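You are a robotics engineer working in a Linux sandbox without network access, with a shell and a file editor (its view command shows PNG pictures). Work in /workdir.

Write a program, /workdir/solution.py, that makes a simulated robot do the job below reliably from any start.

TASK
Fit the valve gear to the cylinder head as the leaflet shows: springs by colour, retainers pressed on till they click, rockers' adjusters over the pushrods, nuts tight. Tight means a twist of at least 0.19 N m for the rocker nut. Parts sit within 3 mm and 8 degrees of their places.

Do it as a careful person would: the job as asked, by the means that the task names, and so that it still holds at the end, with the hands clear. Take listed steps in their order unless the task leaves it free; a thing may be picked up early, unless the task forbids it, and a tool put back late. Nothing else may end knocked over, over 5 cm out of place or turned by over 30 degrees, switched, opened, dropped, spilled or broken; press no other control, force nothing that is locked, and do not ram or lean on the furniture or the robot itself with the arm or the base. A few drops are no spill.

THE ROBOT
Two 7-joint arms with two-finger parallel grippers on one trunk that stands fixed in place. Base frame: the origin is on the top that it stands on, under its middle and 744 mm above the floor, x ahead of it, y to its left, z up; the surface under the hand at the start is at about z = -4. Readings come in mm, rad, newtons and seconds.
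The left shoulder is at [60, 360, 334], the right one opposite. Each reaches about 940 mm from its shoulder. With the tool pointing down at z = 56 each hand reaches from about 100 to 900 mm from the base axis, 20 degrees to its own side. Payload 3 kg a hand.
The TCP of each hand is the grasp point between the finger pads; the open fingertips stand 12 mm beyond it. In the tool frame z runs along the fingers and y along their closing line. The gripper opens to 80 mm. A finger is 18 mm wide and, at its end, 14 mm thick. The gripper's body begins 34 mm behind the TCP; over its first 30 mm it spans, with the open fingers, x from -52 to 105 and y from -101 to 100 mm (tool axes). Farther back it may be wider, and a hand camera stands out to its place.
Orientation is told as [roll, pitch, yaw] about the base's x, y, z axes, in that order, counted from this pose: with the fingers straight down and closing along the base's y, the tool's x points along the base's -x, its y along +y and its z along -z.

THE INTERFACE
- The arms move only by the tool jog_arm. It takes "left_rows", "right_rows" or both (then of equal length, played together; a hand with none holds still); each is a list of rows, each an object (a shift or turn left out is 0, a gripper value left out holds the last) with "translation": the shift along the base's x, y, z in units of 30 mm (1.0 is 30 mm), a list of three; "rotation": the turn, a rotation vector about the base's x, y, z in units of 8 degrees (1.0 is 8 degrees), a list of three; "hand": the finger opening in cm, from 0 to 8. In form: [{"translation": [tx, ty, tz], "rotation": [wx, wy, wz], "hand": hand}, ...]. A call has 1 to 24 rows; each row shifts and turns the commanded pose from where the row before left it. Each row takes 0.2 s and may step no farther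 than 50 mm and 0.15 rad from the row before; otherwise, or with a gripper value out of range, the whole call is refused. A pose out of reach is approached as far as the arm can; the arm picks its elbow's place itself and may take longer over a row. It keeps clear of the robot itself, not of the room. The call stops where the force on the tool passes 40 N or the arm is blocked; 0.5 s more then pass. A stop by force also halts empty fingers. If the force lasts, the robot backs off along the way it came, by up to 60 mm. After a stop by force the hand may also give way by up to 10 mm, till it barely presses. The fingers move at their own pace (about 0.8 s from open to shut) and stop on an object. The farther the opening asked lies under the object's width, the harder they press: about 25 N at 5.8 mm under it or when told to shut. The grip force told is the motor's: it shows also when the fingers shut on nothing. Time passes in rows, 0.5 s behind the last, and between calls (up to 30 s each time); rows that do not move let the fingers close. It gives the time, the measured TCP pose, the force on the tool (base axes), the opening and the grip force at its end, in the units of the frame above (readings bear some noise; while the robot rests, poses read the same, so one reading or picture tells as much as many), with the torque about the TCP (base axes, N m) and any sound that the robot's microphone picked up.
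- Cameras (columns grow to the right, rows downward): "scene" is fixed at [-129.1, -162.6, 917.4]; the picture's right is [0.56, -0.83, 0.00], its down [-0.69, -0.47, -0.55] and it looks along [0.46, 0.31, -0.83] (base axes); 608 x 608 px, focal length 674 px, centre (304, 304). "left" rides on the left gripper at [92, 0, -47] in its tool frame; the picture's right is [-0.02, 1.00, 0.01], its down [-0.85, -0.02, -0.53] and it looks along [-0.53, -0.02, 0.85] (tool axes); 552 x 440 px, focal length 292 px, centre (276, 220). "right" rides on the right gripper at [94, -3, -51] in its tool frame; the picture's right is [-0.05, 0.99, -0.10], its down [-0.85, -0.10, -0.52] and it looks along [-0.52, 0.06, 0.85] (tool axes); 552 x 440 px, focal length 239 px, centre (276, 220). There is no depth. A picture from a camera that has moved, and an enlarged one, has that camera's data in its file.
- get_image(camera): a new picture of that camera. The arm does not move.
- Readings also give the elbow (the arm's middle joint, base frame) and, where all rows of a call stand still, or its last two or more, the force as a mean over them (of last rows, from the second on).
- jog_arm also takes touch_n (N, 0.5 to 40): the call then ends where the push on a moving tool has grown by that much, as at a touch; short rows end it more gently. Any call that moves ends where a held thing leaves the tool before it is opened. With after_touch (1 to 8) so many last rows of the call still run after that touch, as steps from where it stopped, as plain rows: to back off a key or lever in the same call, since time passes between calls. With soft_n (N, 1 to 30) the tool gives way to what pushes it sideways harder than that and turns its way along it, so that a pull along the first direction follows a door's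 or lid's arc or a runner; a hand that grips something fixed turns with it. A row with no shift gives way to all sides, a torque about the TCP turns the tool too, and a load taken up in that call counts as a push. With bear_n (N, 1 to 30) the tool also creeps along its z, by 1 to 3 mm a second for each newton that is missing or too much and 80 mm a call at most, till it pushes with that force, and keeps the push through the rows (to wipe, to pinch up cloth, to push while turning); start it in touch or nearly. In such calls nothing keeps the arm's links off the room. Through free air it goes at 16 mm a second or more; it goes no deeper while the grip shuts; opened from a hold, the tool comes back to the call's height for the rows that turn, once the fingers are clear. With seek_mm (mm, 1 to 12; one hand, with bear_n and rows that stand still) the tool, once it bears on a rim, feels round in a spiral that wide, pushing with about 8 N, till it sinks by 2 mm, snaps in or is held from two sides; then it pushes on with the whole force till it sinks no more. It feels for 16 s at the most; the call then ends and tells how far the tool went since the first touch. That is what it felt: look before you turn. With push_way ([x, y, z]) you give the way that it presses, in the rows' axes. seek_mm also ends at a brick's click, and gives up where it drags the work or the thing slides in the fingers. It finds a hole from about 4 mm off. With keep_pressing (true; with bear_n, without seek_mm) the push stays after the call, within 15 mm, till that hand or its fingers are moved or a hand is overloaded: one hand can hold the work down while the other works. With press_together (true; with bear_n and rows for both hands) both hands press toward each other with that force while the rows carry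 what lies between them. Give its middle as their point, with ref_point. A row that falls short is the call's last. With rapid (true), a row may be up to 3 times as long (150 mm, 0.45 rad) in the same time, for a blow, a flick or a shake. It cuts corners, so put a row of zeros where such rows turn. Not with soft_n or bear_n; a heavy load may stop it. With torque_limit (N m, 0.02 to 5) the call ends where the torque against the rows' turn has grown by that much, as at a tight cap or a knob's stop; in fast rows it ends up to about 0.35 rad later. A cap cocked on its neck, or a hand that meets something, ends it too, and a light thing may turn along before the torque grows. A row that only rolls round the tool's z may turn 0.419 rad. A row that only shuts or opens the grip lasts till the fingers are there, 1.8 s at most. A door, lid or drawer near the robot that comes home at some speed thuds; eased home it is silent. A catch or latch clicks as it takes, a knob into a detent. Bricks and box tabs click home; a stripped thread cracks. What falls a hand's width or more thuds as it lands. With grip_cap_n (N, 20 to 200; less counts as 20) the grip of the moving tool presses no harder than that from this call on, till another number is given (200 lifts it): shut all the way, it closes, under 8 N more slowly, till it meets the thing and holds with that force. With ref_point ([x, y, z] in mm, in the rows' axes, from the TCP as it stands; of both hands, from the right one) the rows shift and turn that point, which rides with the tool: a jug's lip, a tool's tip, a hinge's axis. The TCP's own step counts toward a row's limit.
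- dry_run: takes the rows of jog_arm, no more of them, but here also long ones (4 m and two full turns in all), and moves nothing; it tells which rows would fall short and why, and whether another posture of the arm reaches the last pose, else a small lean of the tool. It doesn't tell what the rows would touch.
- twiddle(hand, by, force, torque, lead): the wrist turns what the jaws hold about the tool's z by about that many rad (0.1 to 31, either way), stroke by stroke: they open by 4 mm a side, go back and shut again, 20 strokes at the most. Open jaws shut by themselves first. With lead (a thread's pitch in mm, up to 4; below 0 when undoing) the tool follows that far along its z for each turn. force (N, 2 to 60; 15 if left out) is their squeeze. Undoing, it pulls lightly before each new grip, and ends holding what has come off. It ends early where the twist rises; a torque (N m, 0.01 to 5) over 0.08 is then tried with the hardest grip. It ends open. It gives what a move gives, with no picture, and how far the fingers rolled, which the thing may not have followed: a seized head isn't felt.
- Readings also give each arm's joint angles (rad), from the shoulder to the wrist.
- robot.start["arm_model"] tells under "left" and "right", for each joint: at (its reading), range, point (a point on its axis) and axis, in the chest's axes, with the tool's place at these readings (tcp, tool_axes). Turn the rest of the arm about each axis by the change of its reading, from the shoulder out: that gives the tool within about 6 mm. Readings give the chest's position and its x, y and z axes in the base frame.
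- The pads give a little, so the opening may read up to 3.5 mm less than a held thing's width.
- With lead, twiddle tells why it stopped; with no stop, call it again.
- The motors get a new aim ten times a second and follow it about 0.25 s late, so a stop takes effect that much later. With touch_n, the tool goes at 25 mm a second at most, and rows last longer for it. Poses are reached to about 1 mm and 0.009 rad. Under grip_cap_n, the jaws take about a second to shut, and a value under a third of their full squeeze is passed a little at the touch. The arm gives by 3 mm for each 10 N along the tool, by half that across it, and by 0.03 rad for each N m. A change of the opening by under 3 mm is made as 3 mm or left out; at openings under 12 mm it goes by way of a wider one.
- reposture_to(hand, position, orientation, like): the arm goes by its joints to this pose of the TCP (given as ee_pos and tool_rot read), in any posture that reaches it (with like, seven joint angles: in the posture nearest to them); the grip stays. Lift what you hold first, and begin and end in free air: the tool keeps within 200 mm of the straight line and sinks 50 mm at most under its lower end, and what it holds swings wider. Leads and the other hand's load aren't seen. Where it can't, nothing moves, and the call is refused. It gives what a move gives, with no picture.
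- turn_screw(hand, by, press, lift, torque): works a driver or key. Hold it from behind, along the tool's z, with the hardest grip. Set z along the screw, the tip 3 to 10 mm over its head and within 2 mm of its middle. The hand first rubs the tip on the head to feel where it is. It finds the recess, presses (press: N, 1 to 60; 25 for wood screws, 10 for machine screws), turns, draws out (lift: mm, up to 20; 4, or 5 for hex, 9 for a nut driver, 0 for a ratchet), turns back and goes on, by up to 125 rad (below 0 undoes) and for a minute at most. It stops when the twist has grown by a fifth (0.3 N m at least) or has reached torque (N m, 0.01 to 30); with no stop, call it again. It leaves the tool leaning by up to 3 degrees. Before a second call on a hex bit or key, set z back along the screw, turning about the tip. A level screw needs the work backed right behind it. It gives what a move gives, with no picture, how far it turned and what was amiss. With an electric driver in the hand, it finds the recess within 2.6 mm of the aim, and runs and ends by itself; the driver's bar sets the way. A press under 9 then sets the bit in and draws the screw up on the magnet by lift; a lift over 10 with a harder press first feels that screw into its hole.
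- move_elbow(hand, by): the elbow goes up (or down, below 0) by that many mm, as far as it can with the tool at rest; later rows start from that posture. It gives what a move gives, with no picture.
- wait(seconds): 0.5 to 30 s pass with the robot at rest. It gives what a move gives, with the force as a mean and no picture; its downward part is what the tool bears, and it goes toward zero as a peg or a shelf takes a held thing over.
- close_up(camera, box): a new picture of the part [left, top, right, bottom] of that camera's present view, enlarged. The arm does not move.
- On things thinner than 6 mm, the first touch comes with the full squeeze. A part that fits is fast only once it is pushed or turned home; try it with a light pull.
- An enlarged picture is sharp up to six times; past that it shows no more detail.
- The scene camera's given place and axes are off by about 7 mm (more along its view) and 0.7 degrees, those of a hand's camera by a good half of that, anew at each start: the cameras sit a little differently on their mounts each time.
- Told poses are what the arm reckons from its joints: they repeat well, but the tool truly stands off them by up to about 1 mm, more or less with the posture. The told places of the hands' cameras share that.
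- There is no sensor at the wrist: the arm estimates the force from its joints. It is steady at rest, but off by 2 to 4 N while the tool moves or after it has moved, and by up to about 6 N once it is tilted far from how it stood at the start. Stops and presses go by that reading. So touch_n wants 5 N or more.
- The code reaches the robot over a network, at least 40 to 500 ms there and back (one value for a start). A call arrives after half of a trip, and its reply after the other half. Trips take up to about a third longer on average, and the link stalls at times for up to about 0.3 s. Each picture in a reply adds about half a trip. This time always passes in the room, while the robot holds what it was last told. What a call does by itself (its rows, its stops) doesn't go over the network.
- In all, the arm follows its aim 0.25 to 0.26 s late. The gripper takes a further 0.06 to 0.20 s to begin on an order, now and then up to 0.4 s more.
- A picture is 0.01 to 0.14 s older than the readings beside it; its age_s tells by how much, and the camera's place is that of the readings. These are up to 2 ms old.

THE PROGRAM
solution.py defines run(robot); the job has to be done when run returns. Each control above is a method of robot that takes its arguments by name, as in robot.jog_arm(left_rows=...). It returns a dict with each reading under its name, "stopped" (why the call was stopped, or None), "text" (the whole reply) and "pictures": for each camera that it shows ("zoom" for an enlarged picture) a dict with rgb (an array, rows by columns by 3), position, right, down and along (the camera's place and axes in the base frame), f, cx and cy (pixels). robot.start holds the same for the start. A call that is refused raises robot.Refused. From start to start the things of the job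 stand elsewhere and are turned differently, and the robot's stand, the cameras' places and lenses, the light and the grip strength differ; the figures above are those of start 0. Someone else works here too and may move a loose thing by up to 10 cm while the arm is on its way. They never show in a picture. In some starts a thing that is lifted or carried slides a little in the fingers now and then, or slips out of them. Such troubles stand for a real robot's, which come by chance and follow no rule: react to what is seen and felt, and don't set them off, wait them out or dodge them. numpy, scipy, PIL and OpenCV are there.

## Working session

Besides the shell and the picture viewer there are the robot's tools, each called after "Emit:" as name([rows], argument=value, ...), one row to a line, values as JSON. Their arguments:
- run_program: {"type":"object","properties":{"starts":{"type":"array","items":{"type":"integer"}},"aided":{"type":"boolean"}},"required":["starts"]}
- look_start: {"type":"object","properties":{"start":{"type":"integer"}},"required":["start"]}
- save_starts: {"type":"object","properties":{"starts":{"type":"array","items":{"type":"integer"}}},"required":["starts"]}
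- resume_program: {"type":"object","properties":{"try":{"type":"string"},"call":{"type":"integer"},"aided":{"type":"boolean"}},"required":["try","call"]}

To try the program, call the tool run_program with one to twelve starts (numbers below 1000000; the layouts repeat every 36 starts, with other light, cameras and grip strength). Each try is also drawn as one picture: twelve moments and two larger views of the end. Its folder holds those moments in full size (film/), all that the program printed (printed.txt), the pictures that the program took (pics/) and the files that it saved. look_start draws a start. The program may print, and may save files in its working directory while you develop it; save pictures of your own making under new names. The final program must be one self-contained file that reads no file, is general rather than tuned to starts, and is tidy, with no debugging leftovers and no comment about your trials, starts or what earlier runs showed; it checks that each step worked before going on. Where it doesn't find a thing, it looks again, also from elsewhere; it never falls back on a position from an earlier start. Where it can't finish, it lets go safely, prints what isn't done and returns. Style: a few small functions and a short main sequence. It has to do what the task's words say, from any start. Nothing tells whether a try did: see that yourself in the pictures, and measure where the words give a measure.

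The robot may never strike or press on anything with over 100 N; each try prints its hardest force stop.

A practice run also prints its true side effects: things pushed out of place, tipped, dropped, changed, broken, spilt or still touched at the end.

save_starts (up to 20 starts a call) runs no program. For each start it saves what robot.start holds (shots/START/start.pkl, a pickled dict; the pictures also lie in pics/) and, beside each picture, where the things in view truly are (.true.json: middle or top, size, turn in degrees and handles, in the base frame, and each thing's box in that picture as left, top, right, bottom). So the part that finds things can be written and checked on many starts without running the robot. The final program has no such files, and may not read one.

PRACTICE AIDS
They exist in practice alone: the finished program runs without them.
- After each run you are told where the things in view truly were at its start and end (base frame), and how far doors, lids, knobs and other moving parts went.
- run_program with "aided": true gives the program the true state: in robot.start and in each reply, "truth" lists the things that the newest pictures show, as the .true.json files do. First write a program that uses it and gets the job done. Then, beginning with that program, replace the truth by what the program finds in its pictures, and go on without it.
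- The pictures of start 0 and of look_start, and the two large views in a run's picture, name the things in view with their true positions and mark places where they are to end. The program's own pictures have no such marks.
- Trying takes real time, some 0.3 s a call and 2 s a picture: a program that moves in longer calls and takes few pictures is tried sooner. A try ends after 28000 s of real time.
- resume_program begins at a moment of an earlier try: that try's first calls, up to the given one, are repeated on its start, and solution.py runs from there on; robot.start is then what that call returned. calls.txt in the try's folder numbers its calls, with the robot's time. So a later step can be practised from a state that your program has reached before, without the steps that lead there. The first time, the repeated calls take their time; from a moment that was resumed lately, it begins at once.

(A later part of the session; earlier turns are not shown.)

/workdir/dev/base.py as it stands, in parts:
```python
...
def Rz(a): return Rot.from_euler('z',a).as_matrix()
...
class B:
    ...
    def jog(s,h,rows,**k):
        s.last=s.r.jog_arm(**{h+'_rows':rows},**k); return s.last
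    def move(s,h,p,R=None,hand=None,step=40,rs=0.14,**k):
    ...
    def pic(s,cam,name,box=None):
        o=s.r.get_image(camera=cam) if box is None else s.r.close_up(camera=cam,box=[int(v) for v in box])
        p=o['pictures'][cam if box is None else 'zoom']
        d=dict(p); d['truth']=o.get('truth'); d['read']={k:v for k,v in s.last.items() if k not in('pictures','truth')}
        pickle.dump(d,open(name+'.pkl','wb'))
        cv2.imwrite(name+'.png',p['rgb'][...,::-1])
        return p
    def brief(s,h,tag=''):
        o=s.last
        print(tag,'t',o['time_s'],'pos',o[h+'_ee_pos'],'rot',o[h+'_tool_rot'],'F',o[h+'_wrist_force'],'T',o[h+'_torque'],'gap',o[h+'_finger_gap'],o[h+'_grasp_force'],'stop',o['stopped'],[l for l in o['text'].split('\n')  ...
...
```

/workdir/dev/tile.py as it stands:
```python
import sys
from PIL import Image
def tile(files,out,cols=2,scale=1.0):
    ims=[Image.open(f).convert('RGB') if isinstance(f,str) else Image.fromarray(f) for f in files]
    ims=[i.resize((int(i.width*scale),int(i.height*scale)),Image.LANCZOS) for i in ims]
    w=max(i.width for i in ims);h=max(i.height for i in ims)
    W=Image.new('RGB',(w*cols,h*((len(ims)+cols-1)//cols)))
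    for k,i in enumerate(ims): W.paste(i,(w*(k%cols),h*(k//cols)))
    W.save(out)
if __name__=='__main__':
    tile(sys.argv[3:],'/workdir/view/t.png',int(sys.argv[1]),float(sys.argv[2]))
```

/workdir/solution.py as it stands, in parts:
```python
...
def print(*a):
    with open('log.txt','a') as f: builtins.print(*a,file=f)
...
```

View /workdir/view/t.png

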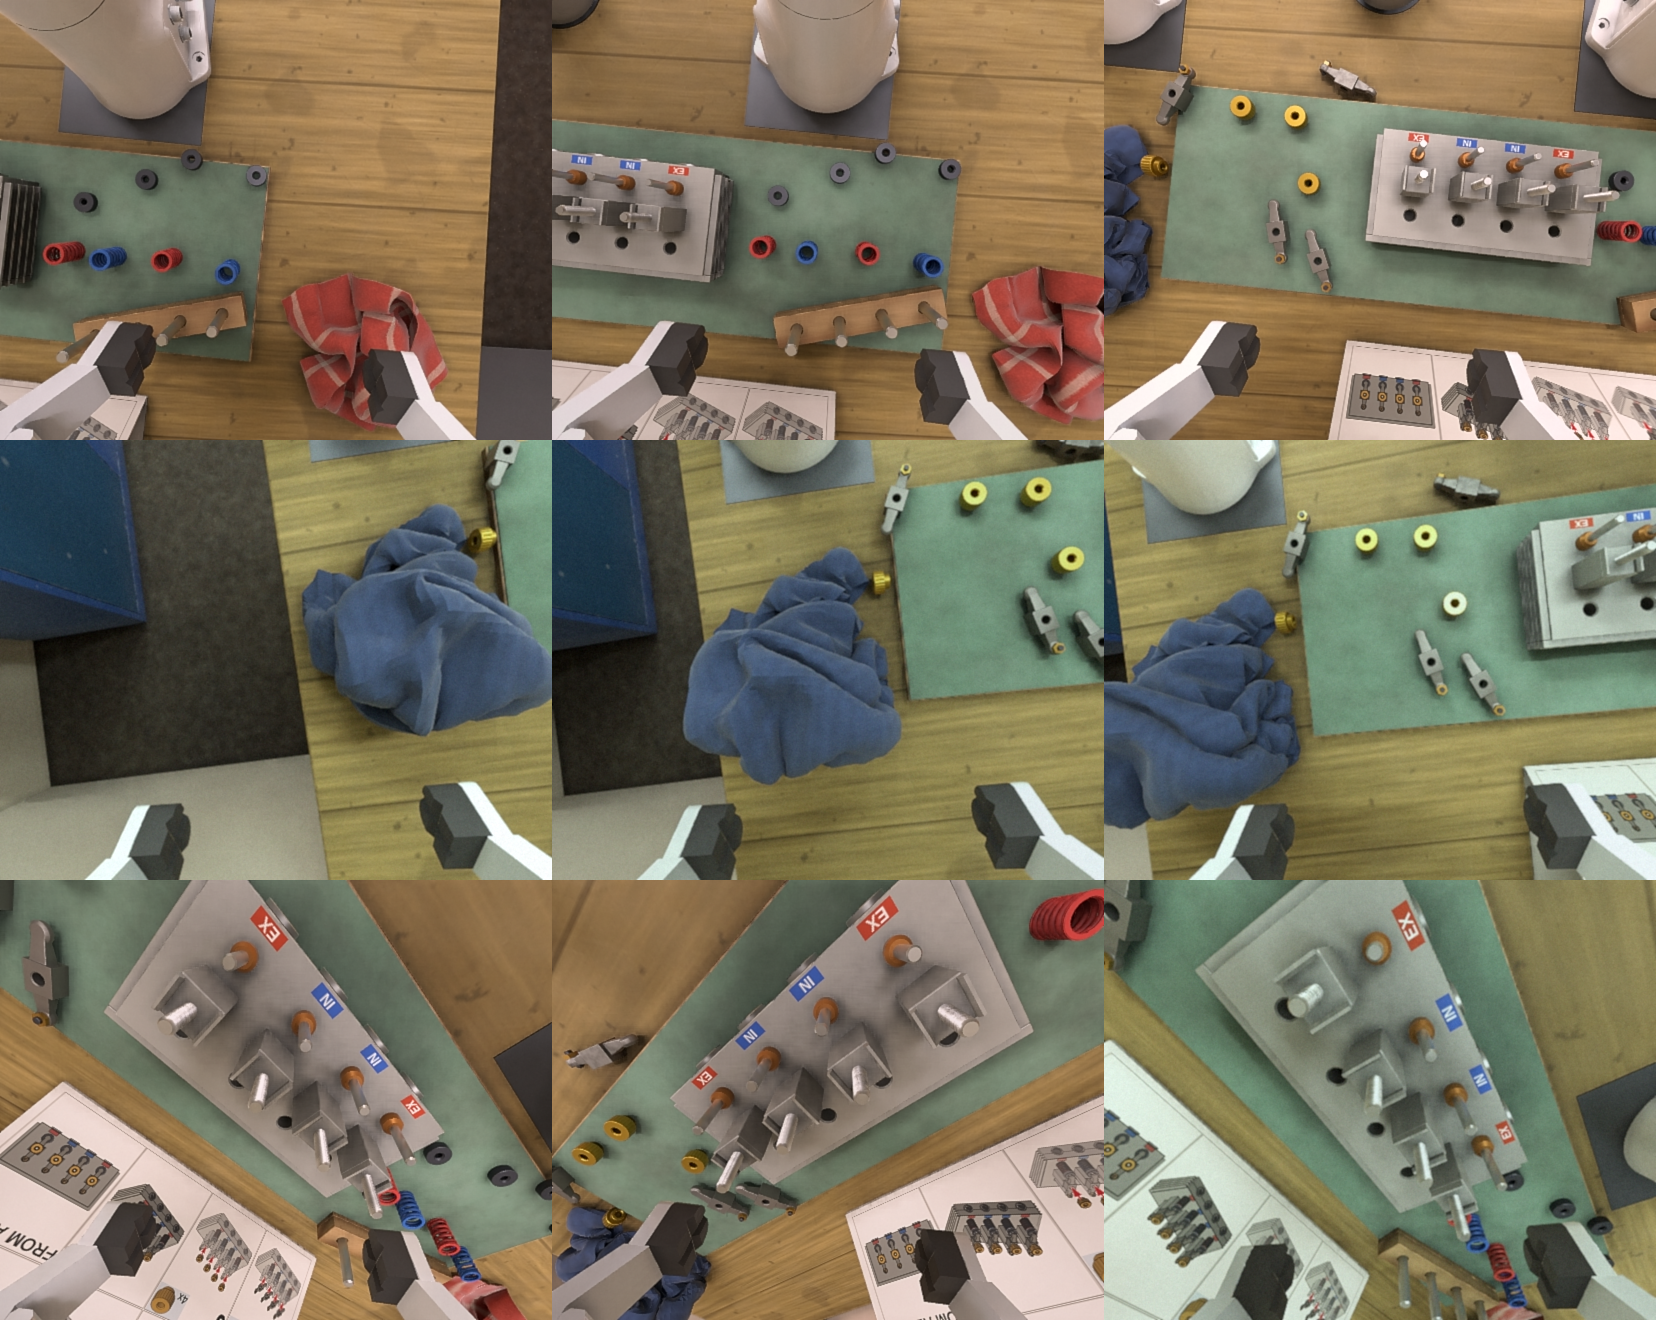

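```bash
cd /workdir && cat > dev/e7.py <<'EOF'
import sys
S=.932
def hp(h,u,v,z):
    o,yaw={'left':([302.07,198.38,50.2],-1.6274),'right':([302.98,198.35,50.8],-1.634)}[h]
    return np.array(o)+Rz(yaw)@np.array([u,v,z])*S
def pick(b,h,x,y,ztip,yaw,w):
    b.move(h,[x,y,170],Rz(yaw),hand=w+12); b.move(h,[x,y,ztip+42],Rz(yaw),step=20); b.move(h,[x,y,ztip+12],Rz(yaw),step=5,touch_n=8)
    b.jog(h,[{'hand':0}]); b.brief(h,'grip')
    b.move(h,[x,y,200],Rz(yaw))
def tr(b,h):
    o=b.r.get_image(camera=h); print([(t['name'],t['centre'],t['tilt'],t['foot_top_z']) for t in o['truth'] if t['centre'][2]>55])
def run(robot):
    sys.stdout=open('log.txt','w',buffering=1)
    b=B(robot); Y=Rz(-.06); up=np.array([0,0,1.])
    b.move('right',[400,-250,300])
    h='left'
    pick(b,h,345,577,7.5+22*S,0,23)
    p=hp(h,26,-32,22)+12*up
    b.move(h,[p[0],p[1],200],Y); b.move(h,p+50*up,Y); b.pic(h,'a0')
    b.move(h,p-3*up,Y,touch_n=6,step=5); b.brief(h,f'spring {p}')
    b.jog(h,[{'hand':3.2}]); b.move(h,p+60*up,Y); b.pic(h,'a1');tr(b,h);b.move(h,[p[0],p[1],200],Y)
    pick(b,h,288,494,9.5,0,24)
    p=hp(h,26,-32,36)+12*up
    b.move(h,[p[0],p[1],200],Y); b.move(h,p+20*up,Y); b.pic(h,'a2')
    b.move(h,p-3*up,Y,touch_n=6,step=2); b.brief(h,f'ret {p}');tr(b,h)
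    for n in (10,15,20,25,30):
        b.jog(h,[{}]*4,bear_n=n); b.brief(h,f'bear{n}');tr(b,h)
    b.jog(h,[{'hand':3.2}]); b.brief(h,'open'); b.move(h,p+60*up,Y); b.pic(h,'a3');tr(b,h);b.move(h,[p[0],p[1],200],Y)
    pick(b,h,427.8,375.4,74.5-15,0,11)
    p=hp(h,26,32,45.5)-3*up
    b.move(h,[p[0],p[1],220],Y); b.move(h,p+28*up,Y); b.pic(h,'a4')
    b.move(h,p-6*up,Y,touch_n=6,step=3); b.brief(h,f'rod {p}')
    b.jog(h,[{'hand':2.2}]); b.move(h,p+60*up,Y); b.pic(h,'a5');b.move(h,[p[0],p[1],200],Y)
    b.move(h,[420,400,280]); b.move(h,[380,600,280])
    h='right'
    pick(b,h,288.2,-110.5,7.8+5.5,1.218+np.pi/2,19)
    p=hp(h,26,0,40)+17.5*up
    b.move(h,[p[0],p[1],200],Y); b.move(h,p+36*up,Y); b.pic(h,'a6')
    b.move(h,p-3*up,Y,touch_n=6,step=3); b.brief(h,f'rocker {p}')
    b.jog(h,[{'hand':2.8}]); b.move(h,p+60*up,Y); b.pic(h,'a7');tr(b,h);b.move(h,[p[0],p[1],200],Y)
    pick(b,h,262.1,3.4,7.8+8*S,0,24)
    p=hp(h,26,0,66)+12*up
    b.move(h,[p[0],p[1],200],Y); b.move(h,p+20*up,Y); b.pic(h,'a8')
    b.move(h,p-3*up,Y,touch_n=6,step=3); b.brief(h,f'nut {p}')
    for k in range(3):
        b.last=robot.twiddle(hand=h,by=31,lead=1.25,torque=.25); b.brief(h,'tw'); tr(b,h)
    b.move(h,p+60*up,Y); b.pic(h,'a9')
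EOF
cat dev/base.py dev/e7.py > solution.py
```

```text
(no output)
```

Emit:
run_program(starts=[0], aided=true)

```text
start 0: the program ran to its end; ended at 340 s after 94 calls; force stops 0; side effects: head spring1 was dropped, not set down; picture: runs/013_start0/film.png
truly, at the start (base frame, mm): cylinder head middle [304.0, 198.0, 62.0], turned -93.0 degrees; red valve spring middle [343.0, 437.0, 23.0], turned 136.0 degrees; pushrod middle [428.0, 375.0, 44.0], turned -155.0 degrees; rocker arm middle [433.0, 14.0, 18.0], turned -5.0 degrees; blue valve spring middle [345.0, 577.0, 23.0], turned 102.0 degrees; pushrod middle [421.0, 421.0, 44.0], turned -40.0 degrees; rocker arm middle [288.0, -111.0, 18.0], turned 70.0 degrees; blue valve spring middle [356.0, 405.0, 23.0], turned 26.0 degrees; pushrod middle [413.0, 467.0, 44.0], turned 107.0 degrees; rocker arm middle [198.0, 44.0, 18.0], turned -38.0 degrees; red valve spring middle [367.0, 471.0, 23.0], turned -150.0 degrees; pushrod middle [406.0, 513.0, 44.0], turned 33.0 degrees; rocker arm middle [412.0, -168.0, 18.0], turned -144.0 degrees; spring retainer middle [344.0, 631.0, 0.0], turned -122.0 degrees; rocker nut middle [255.0, 49.0, 16.0], turned -142.0 degrees; spring retainer middle [288.0, 494.0, 12.0], turned -97.0 degrees
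truly, at the end (base frame, mm): cylinder head middle [304.0, 198.0, 62.0], turned -93.0 degrees; red valve spring middle [343.0, 437.0, 23.0], turned 136.0 degrees; pushrod middle [330.0, 173.0, 61.0], turned -158.0 degrees; rocker arm middle [433.0, 14.0, 18.0], turned -5.0 degrees; blue valve spring middle [313.0, 404.0, 32.0], turned 102.0 degrees; pushrod middle [421.0, 421.0, 44.0], turned -40.0 degrees; rocker arm middle [301.0, 174.0, 98.0], turned -94.0 degrees; blue valve spring middle [356.0, 405.0, 23.0], turned 26.0 degrees; pushrod middle [413.0, 467.0, 44.0], turned 107.0 degrees; rocker arm middle [198.0, 44.0, 18.0], turned -38.0 degrees; red valve spring middle [367.0, 471.0, 23.0], turned -150.0 degrees; pushrod middle [406.0, 513.0, 44.0], turned 33.0 degrees; spring retainer middle [344.0, 631.0, 0.0], turned -122.0 degrees; rocker nut middle [255.0, 49.0, 16.0], turned -142.0 degrees; spring retainer middle [288.0, 494.0, 12.0], turned -97.0 degrees; rocker nut middle [301.0, 174.0, 113.0], turned -133.0 degrees
```

```bash
cd /workdir && cut -c1-700 runs/013_start0/log.txt; d=runs/013_start0; python3 dev/tile.py 3 .8 $d/a0.png $d/a1.png $d/a2.png $d/a3.png $d/a8.png $d/a9.png; head -30 $d/calls.txt | cut -c1-200
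```

```text
grip t 9.8 pos [345.1, 576.8, 39.7] rot [0.0, 0.002, -0.004] F [2.1, 1.0, -0.2] T [-0.09, 0.14, 0.04] gap 21.3 25.0 stop None []
spring [270.92287705 175.87405564  82.704     ] t 18.9 pos [313.0, 404.1, 200.5] rot [0.0, -0.003, -0.021] F [0.9, -1.2, 2.1] T [0.32, -0.01, 0.01] gap 21.3 25.3 stop None ["left hand out of reach, approached as far as the arm can: row 1 (row 1: the arm would meet the robot's body; short by 5.0 mm and 0.0 rad)"]
[('cylinder head', [304.0, 198.0, 62.0], 0, [7.0, 116.0])]
grip t 29.4 pos [313.0, 404.1, 200.4] rot [0.0, -0.003, -0.021] F [1.0, -1.1, 2.2] T [0.29, 0.01, 0.01] gap 0.0 18.6 stop None []
ret [270.92287705 175.87405564  95.752     ] t 63.6 pos [312.5, 404.9, 200.5] rot [0.0, -0.003, -0.021] F [1.5, -1.2, 2.1] T [0.28, 0.1, 0.01] gap 0.0 18.8 stop None []
[('cylinder head', [304.0, 198.0, 62.0], 0, [7.0, 116.0])]
bear10 t 65.1 pos [312.5, 404.9, 200.5] rot [0.0, -0.003, -0.021] F [1.6, -1.1, 1.9] T [0.28, 0.07, 0.04] gap 0.0 18.8 stop None ["left hand out of reach, approached as far as the arm can: row 1 (row 1: the arm would meet the robot's body; short by 0.0 mm and 0.0 rad)"]
[('cylinder head', [304.0, 198.0, 62.0], 0, [7.0, 116.0])]
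bear15 t 66.6 pos [312.4, 405.1, 199.2] rot [0.0, -0.002, -0.021] F [1.6, -2.1, 1.4] T [0.36, 0.07, 0.06] gap 0.0 18.7 stop None ["left hand out of reach, approached as far as the arm can: row 1 (row 1: the arm would meet the robot's body; short by 0.0 mm and 0.0 rad)"]
[('cylinder head', [304.0, 198.0, 62.0], 0, [7.0, 116.0])]
bear20 t 68.1 pos [312.5, 405.0, 199.3] rot [0.0, -0.003, -0.021] F [1.7, -2.3, 1.2] T [0.37, 0.08, 0.07] gap 0.0 19.4 stop None ["left hand out of reach, approached as far as the arm can: row 1 (row 1: the arm would meet the robot's body; short by 0.0 mm and 0.0 rad)"]
[('cylinder head', [304.0, 198.0, 62.0], 0, [7.0, 116.0])]
bear25 t 69.6 pos [312.5, 405.0, 199.3] rot [0.0, -0.003, -0.021] F [1.6, -2.1, 1.3] T [0.34, 0.06, 0.08] gap 0.0 19.2 stop None ["left hand out of reach, approached as far as the arm can: row 1 (row 1: the arm would meet the robot's body; short by 0.0 mm and 0.0 rad)"]
[('cylinder head', [304.0, 198.0, 62.0], 0, [7.0, 116.0])]
bear30 t 71.1 pos [312.5, 405.0, 199.3] rot [0.0, -0.003, -0.021] F [1.6, -1.9, 1.5] T [0.35, 0.04, 0.06] gap 0.0 19.3 stop None ["left hand out of reach, approached as far as the arm can: row 1 (row 1: the arm would meet the robot's body; short by 0.0 mm and 0.0 rad)"]
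[('cylinder head', [304.0, 198.0, 62.0], 0, [7.0, 116.0])]
open t 73.0 pos [312.5, 405.0, 199.2] rot [0.0, -0.003, -0.021] F [1.6, -2.0, 1.2] T [0.35, 0.06, 0.06] gap 31.9 0.1 stop None []
[('cylinder head', [304.0, 198.0, 62.0], 0, [7.0, 116.0])]
grip t 83.1 pos [427.9, 375.5, 71.6] rot [-0.004, -0.003, -0.001] F [0.7, -0.6, -0.9] T [0.12, -0.07, 0.09] gap 10.3 25.3 stop None []
STOP stopped in row 12 (left hand): the force on the tool changed by as much as was asked; the commanded pose now lies on the row's line, as far along as the tool got
rod [330.47534718 172.49956238  89.606     ] t 92.2 pos [330.5, 171.9, 87.9] rot [0.001, -0.002, -0.056] F [1.0, 3.8, 5.3] T [0.06, 0.2, 0.05] gap 10.3 24.4 stop stopped in row 12 (left hand): the force on the tool changed by as much as was asked; the commanded pose now lies on the row's line, as far along as the tool got ["stopped in row 12 (left hand): the force on the tool changed by as much as was asked; the commanded pose now lies on the row's line, as far along as the tool got"]
grip t 111.7 pos [288.0, -110.5, 25.6] rot [0.002, -0.007, 2.791] F [0.3, 0.6, -0.5] T [-0.07, 0.12, 0.13] gap 18.2 24.7 stop None []
STOP stopped in row 14 (right hand): the force on the tool changed by as much as was asked; the commanded pose now lies on the row's line, as far along as the tool got
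rocker [301.44946807 174.16638373 105.58      ] t 124.2 pos [301.6, 173.9, 105.9] rot [0.0, 0.002, -0.059] F [0.4, -0.6, -0.2] T [0.01, 0.04, 0.11] gap 18.2 25.3 stop stopped in row 14 (right hand): the force on the tool changed by as much as was asked; the commanded pose now lies on the row's line, as far along as the tool got ["stopped in row 14 (right hand): the force on the tool changed by as much as was asked; the commanded pose now lies on the row's line, as far along as the tool got"]
[('cylinder head', [304.0, 198.0, 62.0], 0, [7.0, 116.0]), ('pushrod', [330.0, 173.0, 61.0], 0, [30.0, 91.0]), ('rocker arm', [301.0, 174.0, 98.0], 0, [88.0, 109.0])]
grip t 135.7 pos [261.6, 3.1, 26.8] rot [0.0, 0.001, -0.009] F [-0.5, 1.2, 1.0] T [-0.11, 0.03, 0.09] gap 22.0 25.2 stop None []
STOP stopped in row 5 (right hand): the force on the tool changed by as much as was asked; the commanded pose now lies on the row's line, as far along as the tool got
nut [301.44946807 174.16638373 124.312     ] t 143.2 pos [301.0, 174.4, 136.4] rot [0.003, 0.003, -0.063] F [-1.1, 0.2, -0.3] T [-0.36, 0.14, -0.12] gap 22.0 25.2 stop stopped in row 5 (right hand): the force on the tool changed by as much as was asked; the commanded pose now lies on the row's line, as far along as the tool got ["stopped in row 5 (right hand): the force on the tool changed by as much as was asked; the commanded pose now lies on the row's line, as far along as the tool got"]
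tw t 203.3 pos [301.8, 173.5, 133.1] rot [0.0, 0.011, -1.121] F [0.0, 0.7, -0.1] T [-0.02, 0.03, 0.07] gap 35.0 0.0 stop None ['fingers rolled: 16.755', 'strokes: 6']
[('cylinder head', [304.0, 198.0, 62.0], 0, [7.0, 116.0]), ('pushrod', [330.0, 173.0, 61.0], 0, [30.0, 91.0]), ('rocker arm', [301.0, 174.0, 98.0], 0, [88.0, 109.0])]
tw t 264.2 pos [301.3, 174.0, 130.4] rot [-0.002, 0.014, -1.131] F [-0.3, 0.8, -0.5] T [-0.18, 0.03, 0.07] gap 35.0 0.1 stop None ['fingers rolled: 15.708', 'strokes: 6']
[('cylinder head', [304.0, 198.0, 62.0], 0, [7.0, 116.0]), ('pushrod', [330.0, 173.0, 61.0], 0, [30.0, 91.0]), ('rocker arm', [301.0, 174.0, 98.0], 0, [88.0, 109.0])]
tw t 336.1 pos [301.8, 173.6, 127.9] rot [-0.005, 0.019, -1.129] F [0.1, 1.3, 0.4] T [-0.18, 0.0, 0.06] gap 35.0 0.2 stop None ['fingers rolled: 12.566', 'strokes: 7']
[('cylinder head', [304.0, 198.0, 62.0], 0, [7.0, 116.0]), ('pushrod', [330.0, 173.0, 61.0], 0, [30.0, 91.0]), ('rocker arm', [301.0, 174.0, 98.0], 0, [88.0, 109.0])]
1 2.5 s jog_arm
2 4.3 s jog_arm
3 6.3 s jog_arm
4 8.3 s jog_arm
5 9.8 s jog_arm
6 11.8 s jog_arm
7 14.3 s jog_arm
8 15.3 s jog_arm
9 15.6 s get_image
10 16.9 s jog_arm
11 17.9 s jog_arm
12 18.9 s jog_arm
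13 20.3 s jog_arm
14 21.3 s jog_arm
15 21.6 s get_image
16 22.1 s get_image
17 23.3 s jog_arm
18 24.9 s jog_arm
19 25.9 s jog_arm
20 26.9 s jog_arm
21 28.0 s jog_arm
22 29.4 s jog_arm
23 30.4 s jog_arm
24 31.4 s jog_arm
25 32.4 s jog_arm
26 32.7 s get_image
27 38.5 s jog_arm
28 44.1 s jog_arm
29 49.7 s jog_arm
30 55.4 s jog_arm
```

View /workdir/view/t.png

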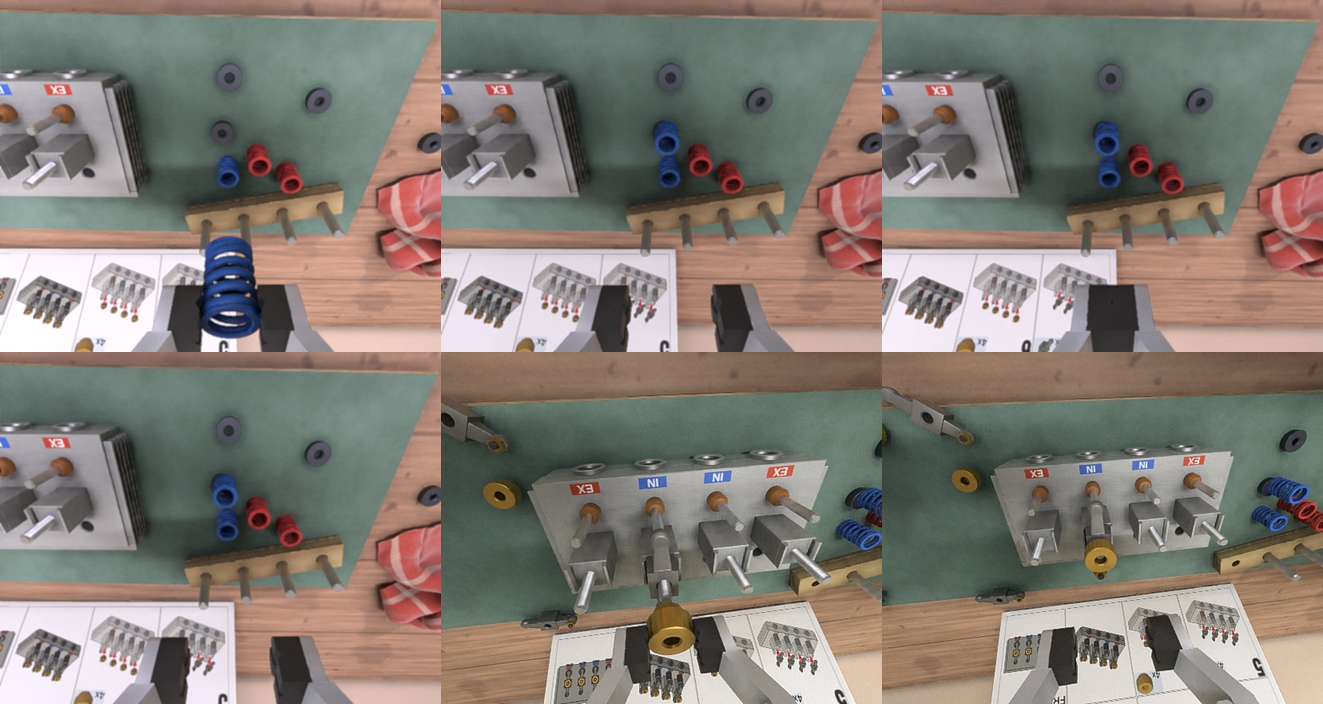

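```bash
cd /workdir && tail -14 runs/013_start0/calls.txt; cat > dev/e8.py <<'EOF'
import sys
def tr(b,h):
    o=b.r.close_up(camera=h,box=[230,300,330,380]); print('   ',[(t['name'],t['centre'],t['yaw'],t['tilt'],t['foot_top_z']) for t in o['truth'] if t['centre'][2]>95])
def br(b,h,tag):
    o=b.last; print(tag,'t',o['time_s'],o[h+'_ee_pos'],o[h+'_tool_rot'][2],'F',o[h+'_wrist_force'],'T',o[h+'_torque'],'gap',o[h+'_finger_gap'],o[h+'_grasp_force'],o[h+" joints allow a turn about the tool's z of"] if h+" joints allow a turn about the tool's z of" in o else '',[l for l in o['text'].split('\n') if not l.startswith(('left_','right_','chest','time_s','left joints','right joints'))])
def run(robot):
    sys.stdout=open('log.txt','w',buffering=1)
    b=B(robot); h='right'; br(b,h,'0'); tr(b,h)
    def roll(a,n,dz=0,**k):
        b.jog(h,[{'rotation':[0,0,-np.degrees(a)/8/n],'translation':[0,0,dz/30/n]}]*n,**k); br(b,h,f'roll {a}')
    b.jog(h,[{}]*3,bear_n=5); br(b,h,'bear')
    roll(1.5,5); tr(b,h)
    for k in range(10):
        b.jog(h,[{'hand':3.1}]); roll(-4.0,10); b.jog(h,[{'translation':[0,0,-.8/30]}]); b.jog(h,[{'hand':0}]); br(b,h,'shut')
        for j in range(2):
            roll(2.0,10,torque_limit=.15); tr(b,h)
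            if b.last['stopped']: break
        if b.last['stopped']: break
    for k in range(12):
        roll(.1,2); b.last=robot.wait(seconds=.5); br(b,h,'w'); tr(b,h)
    b.jog(h,[{'hand':3.1}]); br(b,h,'open')
    b.last=robot.twiddle(hand=h,by=3,lead=1.25,torque=.25); br(b,h,'tw'); tr(b,h); print(b.last['text'])
    b.last=robot.twiddle(hand=h,by=3,lead=1.25,torque=.25,force=40); br(b,h,'tw'); tr(b,h)
EOF
cat dev/base.py dev/e8.py > solution.py
```

```text
81 135.7 s jog_arm
82 137.5 s jog_arm
83 139.5 s jog_arm
84 140.7 s jog_arm
85 141.1 s get_image
86 143.2 s jog_arm
87 203.3 s twiddle
88 203.6 s get_image
89 264.2 s twiddle
90 264.5 s get_image
91 336.1 s twiddle
92 336.4 s get_image
93 339.0 s jog_arm
94 339.3 s get_image
```

Emit:
resume_program(try="013_start0", call=86, aided=true)

```text
start 0: the program ran to its end; ended at 228 s after 51 calls; force stops 0; side effects: the hand isn't clear of head rocker1; head spring1 was dropped, not set down; picture: runs/014_start0/film.png
truly, at the start (base frame, mm): cylinder head middle [304.0, 198.0, 62.0], turned -93.0 degrees; red valve spring middle [343.0, 437.0, 23.0], turned 136.0 degrees; pushrod middle [428.0, 375.0, 44.0], turned -155.0 degrees; rocker arm middle [433.0, 14.0, 18.0], turned -5.0 degrees; blue valve spring middle [345.0, 577.0, 23.0], turned 102.0 degrees; pushrod middle [421.0, 421.0, 44.0], turned -40.0 degrees; rocker arm middle [288.0, -111.0, 18.0], turned 70.0 degrees; blue valve spring middle [356.0, 405.0, 23.0], turned 26.0 degrees; pushrod middle [413.0, 467.0, 44.0], turned 107.0 degrees; rocker arm middle [198.0, 44.0, 18.0], turned -38.0 degrees; red valve spring middle [367.0, 471.0, 23.0], turned -150.0 degrees; pushrod middle [406.0, 513.0, 44.0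], turned 33.0 degrees; rocker arm middle [412.0, -168.0, 18.0], turned -144.0 degrees; spring retainer middle [344.0, 631.0, 0.0], turned -122.0 degrees; rocker nut middle [255.0, 49.0, 16.0], turned -142.0 degrees; spring retainer middle [288.0, 494.0, 12.0], turned -97.0 degrees
truly, at the end (base frame, mm): cylinder head middle [304.0, 198.0, 62.0], turned -93.0 degrees; red valve spring middle [343.0, 437.0, 23.0], turned 136.0 degrees; pushrod middle [330.0, 173.0, 61.0], turned -158.0 degrees; rocker arm middle [433.0, 14.0, 18.0], turned -5.0 degrees; blue valve spring middle [313.0, 404.0, 32.0], turned 102.0 degrees; pushrod middle [421.0, 421.0, 44.0], turned -40.0 degrees; rocker arm middle [301.0, 174.0, 98.0], turned -93.0 degrees; blue valve spring middle [356.0, 405.0, 23.0], turned 26.0 degrees; pushrod middle [413.0, 467.0, 44.0], turned 107.0 degrees; rocker arm middle [198.0, 44.0, 18.0], turned -38.0 degrees; red valve spring middle [367.0, 471.0, 23.0], turned -150.0 degrees; pushrod middle [406.0, 513.0, 44.0], turned 33.0 degrees; spring retainer middle [344.0, 631.0, 0.0], turned -122.0 degrees; rocker nut middle [255.0, 49.0, 16.0], turned -142.0 degrees; spring retainer middle [288.0, 494.0, 12.0], turned -97.0 degrees; rocker nut middle [301.0, 174.0, 117.0], turned -113.0 degrees
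```

```bash
cd /workdir && ls -t runs | head -1; cut -c1-260 runs/$(ls -t runs | head -1)/log.txt | head -120
```

```text
014_start0
0 t 143.2 [301.1, 174.5, 136.5] -0.063 F [-1.1, 0.2, -0.3] T [-0.36, 0.14, -0.12] gap 22.0 25.0 [1.396, -5.411] ["stopped in row 5 (right hand): the force on the tool changed by as much as was asked; the commanded pose now lies on the row's line, as far along 
    [('rocker arm', [301.0, 174.0, 98.0], -93.0, 0, [88.0, 109.0])]
bear t 145.1 [300.9, 174.3, 133.3] -0.063 F [0.2, 0.9, -0.5] T [-0.31, 0.17, -0.04] gap 22.0 25.4 [1.396, -5.411] []
roll 1.5 t 147.2 [300.9, 174.0, 133.0] -1.545 F [-0.3, -2.2, -0.8] T [-0.22, 0.18, 0.19] gap 22.0 25.3 [0.0, -6.283] []
    [('rocker arm', [301.0, 174.0, 98.0], -93.0, 0, [88.0, 109.0])]
roll -4.0 t 152.1 [301.6, 174.2, 133.0] 2.461 F [1.2, -0.1, -0.4] T [0.13, 0.08, -0.11] gap 31.2 0.1 [3.84, -2.269] []
shut t 154.5 [301.2, 173.9, 131.7] 2.452 F [-0.2, -2.2, 0.4] T [0.08, 0.17, -0.07] gap 22.4 25.1 [3.84, -2.269] []
roll 2.0 t 155.9 [301.1, 173.9, 131.6] 2.145 F [0.4, 0.0, 1.0] T [0.04, 0.05, 0.12] gap 22.4 24.8 [3.665, -3.316] ['stopped in row 3 (right hand): the torque grew by the amount asked; the commanded pose is now the measured one']
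    [('rocker arm', [301.0, 174.0, 98.0], -93.0, 0, [88.0, 109.0])]
roll 0.1 t 157.6 [301.1, 173.9, 131.6] 2.051 F [-0.4, -0.1, -0.5] T [-0.03, -0.04, 0.04] gap 22.4 25.1 [3.491, -3.316] []
w t 159.0 [301.1, 173.9, 131.6] 2.051 F [-0.3, -0.1, -0.5] T [-0.03, -0.06, 0.03] gap 22.4 24.6  []
    [('rocker arm', [301.0, 174.0, 98.0], -93.0, 0, [88.0, 109.0])]
roll 0.1 t 160.7 [301.1, 173.9, 131.6] 1.948 F [1.1, -0.2, 0.1] T [0.03, 0.02, 0.1] gap 22.4 25.1 [3.491, -2.793] []
w t 162.0 [301.1, 173.9, 131.6] 1.948 F [0.6, -0.1, -0.2] T [0.04, 0.02, 0.09] gap 22.4 24.6  []
    [('rocker arm', [301.0, 174.0, 98.0], -93.0, 0, [88.0, 109.0])]
roll 0.1 t 163.7 [301.1, 173.9, 131.6] 1.85 F [0.8, -0.2, -0.3] T [0.06, 0.06, -0.03] gap 22.4 25.3 [3.316, -3.491] []
w t 165.0 [301.1, 173.9, 131.6] 1.85 F [0.4, -0.4, -0.3] T [0.05, 0.04, -0.04] gap 22.4 25.2  []
    [('rocker arm', [301.0, 174.0, 98.0], -93.0, 0, [88.0, 109.0])]
roll 0.1 t 166.7 [301.0, 173.9, 131.5] 1.745 F [-0.8, 1.0, -0.4] T [0.04, 0.03, -0.04] gap 22.4 25.1 [3.142, -2.967] []
w t 168.0 [301.0, 173.9, 131.5] 1.745 F [-0.7, 0.7, -0.4] T [0.04, 0.01, -0.05] gap 22.4 24.6  []
    [('rocker arm', [301.0, 174.0, 98.0], -93.0, 0, [88.0, 109.0])]
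roll 0.1 t 169.7 [301.0, 173.9, 131.5] 1.648 F [-0.5, 1.0, 0.2] T [-0.06, -0.07, -0.08] gap 22.4 25.4 [3.142, -3.84] []
w t 171.0 [301.0, 173.9, 131.5] 1.648 F [-0.9, 1.0, 0.2] T [-0.06, -0.05, -0.08] gap 22.4 25.1  []
    [('rocker arm', [301.0, 174.0, 98.0], -93.0, 0, [88.0, 109.0])]
roll 0.1 t 172.7 [301.0, 173.9, 131.5] 1.544 F [-0.3, -0.2, 0.5] T [-0.01, -0.06, -0.08] gap 22.4 24.5 [2.967, -3.84] []
w t 174.0 [301.0, 173.9, 131.5] 1.546 F [-0.3, -0.2, 0.4] T [-0.01, -0.07, -0.09] gap 22.4 25.2  []
    [('rocker arm', [301.0, 174.0, 98.0], -93.0, 0, [88.0, 109.0])]
roll 0.1 t 175.8 [301.0, 173.9, 131.5] 1.449 F [0.2, 0.0, -0.6] T [-0.08, 0.06, -0.07] gap 22.4 25.4 [2.967, -4.014] []
w t 177.1 [301.0, 173.9, 131.5] 1.45 F [0.5, 0.2, -0.8] T [-0.09, 0.06, -0.08] gap 22.4 25.0  []
    [('rocker arm', [301.0, 174.0, 98.0], -93.0, 0, [88.0, 109.0])]
roll 0.1 t 178.8 [301.0, 173.9, 131.5] 1.344 F [-0.1, 0.8, -0.6] T [-0.26, 0.03, -0.1] gap 22.4 24.9 [2.793, -4.014] []
w t 180.1 [301.0, 173.9, 131.5] 1.346 F [-0.2, 0.9, -0.5] T [-0.25, 0.03, -0.11] gap 22.4 24.9  []
    [('rocker arm', [301.0, 174.0, 98.0], -93.0, 0, [88.0, 109.0])]
roll 0.1 t 181.8 [301.0, 174.0, 131.5] 1.248 F [0.8, 1.0, 0.2] T [-0.25, 0.04, -0.05] gap 22.4 25.6 [2.793, -4.189] []
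w t 183.1 [301.0, 174.0, 131.5] 1.248 F [0.5, 1.1, 0.2] T [-0.23, 0.04, -0.04] gap 22.4 25.1  []
    [('rocker arm', [301.0, 174.0, 98.0], -93.0, 0, [88.0, 109.0])]
roll 0.1 t 184.9 [301.0, 174.0, 131.5] 1.149 F [0.6, 1.3, -0.3] T [-0.22, 0.11, -0.02] gap 22.4 25.2 [2.618, -4.189] []
w t 186.2 [301.0, 174.0, 131.5] 1.149 F [0.8, 1.2, -0.5] T [-0.21, 0.09, -0.03] gap 22.4 25.6  []
    [('rocker arm', [301.0, 174.0, 98.0], -93.0, 0, [88.0, 109.0])]
roll 0.1 t 187.9 [301.0, 174.0, 131.5] 1.045 F [1.3, 1.3, 0.1] T [-0.12, 0.13, 0.03] gap 22.4 25.2 [2.443, -3.665] []
w t 189.2 [301.0, 174.0, 131.5] 1.045 F [0.7, 1.3, -0.2] T [-0.11, 0.12, 0.02] gap 22.4 25.4  []
    [('rocker arm', [301.0, 174.0, 98.0], -93.0, 0, [88.0, 109.0])]
roll 0.1 t 190.8 [301.0, 174.0, 131.5] 0.946 F [0.0, -0.1, 0.0] T [-0.04, 0.01, 0.1] gap 22.4 25.1 [2.443, -4.538] []
w t 192.2 [301.0, 174.0, 131.5] 0.946 F [-0.1, 0.4, -0.1] T [-0.05, -0.02, 0.09] gap 22.4 24.5  []
    [('rocker arm', [301.0, 174.0, 98.0], -93.0, 0, [88.0, 109.0])]
open t 194.3 [300.9, 174.0, 131.5] 0.946 F [-0.2, 0.3, -0.2] T [-0.03, 0.0, 0.1] gap 31.5 0.1 [2.443, -4.538] []
tw t 210.6 [300.8, 174.1, 131.1] 0.033 F [0.7, 1.2, -0.6] T [-0.02, 0.1, 0.09] gap 35.7 0.0  ['fingers rolled: 3.002', 'strokes: 3']
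    [('rocker arm', [301.0, 174.0, 98.0], -93.0, 0, [88.0, 109.0])]
time_s: 210.6
left_ee_pos: [380.2, 599.1, 279.9]
left_tool_rot: [0.002, 0.009, -0.065]
left_wrist_force: [2.8, 0.8, -2.4]
left_mean force: [2.76, 0.67, -2.33]
left_torque: [-0.01, 0.3, 0.14]
left_finger_gap: 22.4
left_grasp_force: 0.1
left_joint angles: [0.775, -1.272, -1.18, 2.51, -1.084, 1.557, 0.131]
left_elbow: [-95.8, 619.0, 457.1]
right_ee_pos: [300.8, 174.1, 131.1]
right_tool_rot: [0.003, 0.005, 0.033]
right_wrist_force: [0.7, 1.2, -0.6]
right_mean force: [0.75, 1.24, -0.64]
right_torque: [-0.02, 0.1, 0.09]
right_finger_gap: 35.7
right_grasp_force: 0.0
right_joint angles: [1.85, 0.529, -0.719, 2.065, 0.529, 0.735, 0.761]
right_elbow: [54.3, -140.0, 575.9]
chest position: [-0.1, -0.0, 334.1]
chest axes: [[1.0, 0.0, 0.0], [0.0, 1.0, 0.0], [0.0, 0.0, 1.0]]
fingers rolled: 3.002
strokes: 3
tw t 226.9 [301.5, 173.9, 130.2] -0.871 F [0.1, 1.6, -0.3] T [-0.23, 0.01, 0.15] gap 35.3 0.0  ['fingers rolled: 3.002', 'strokes: 2']
    [('rocker arm', [301.0, 174.0, 98.0], -93.0, 0, [88.0, 109.0])]
```

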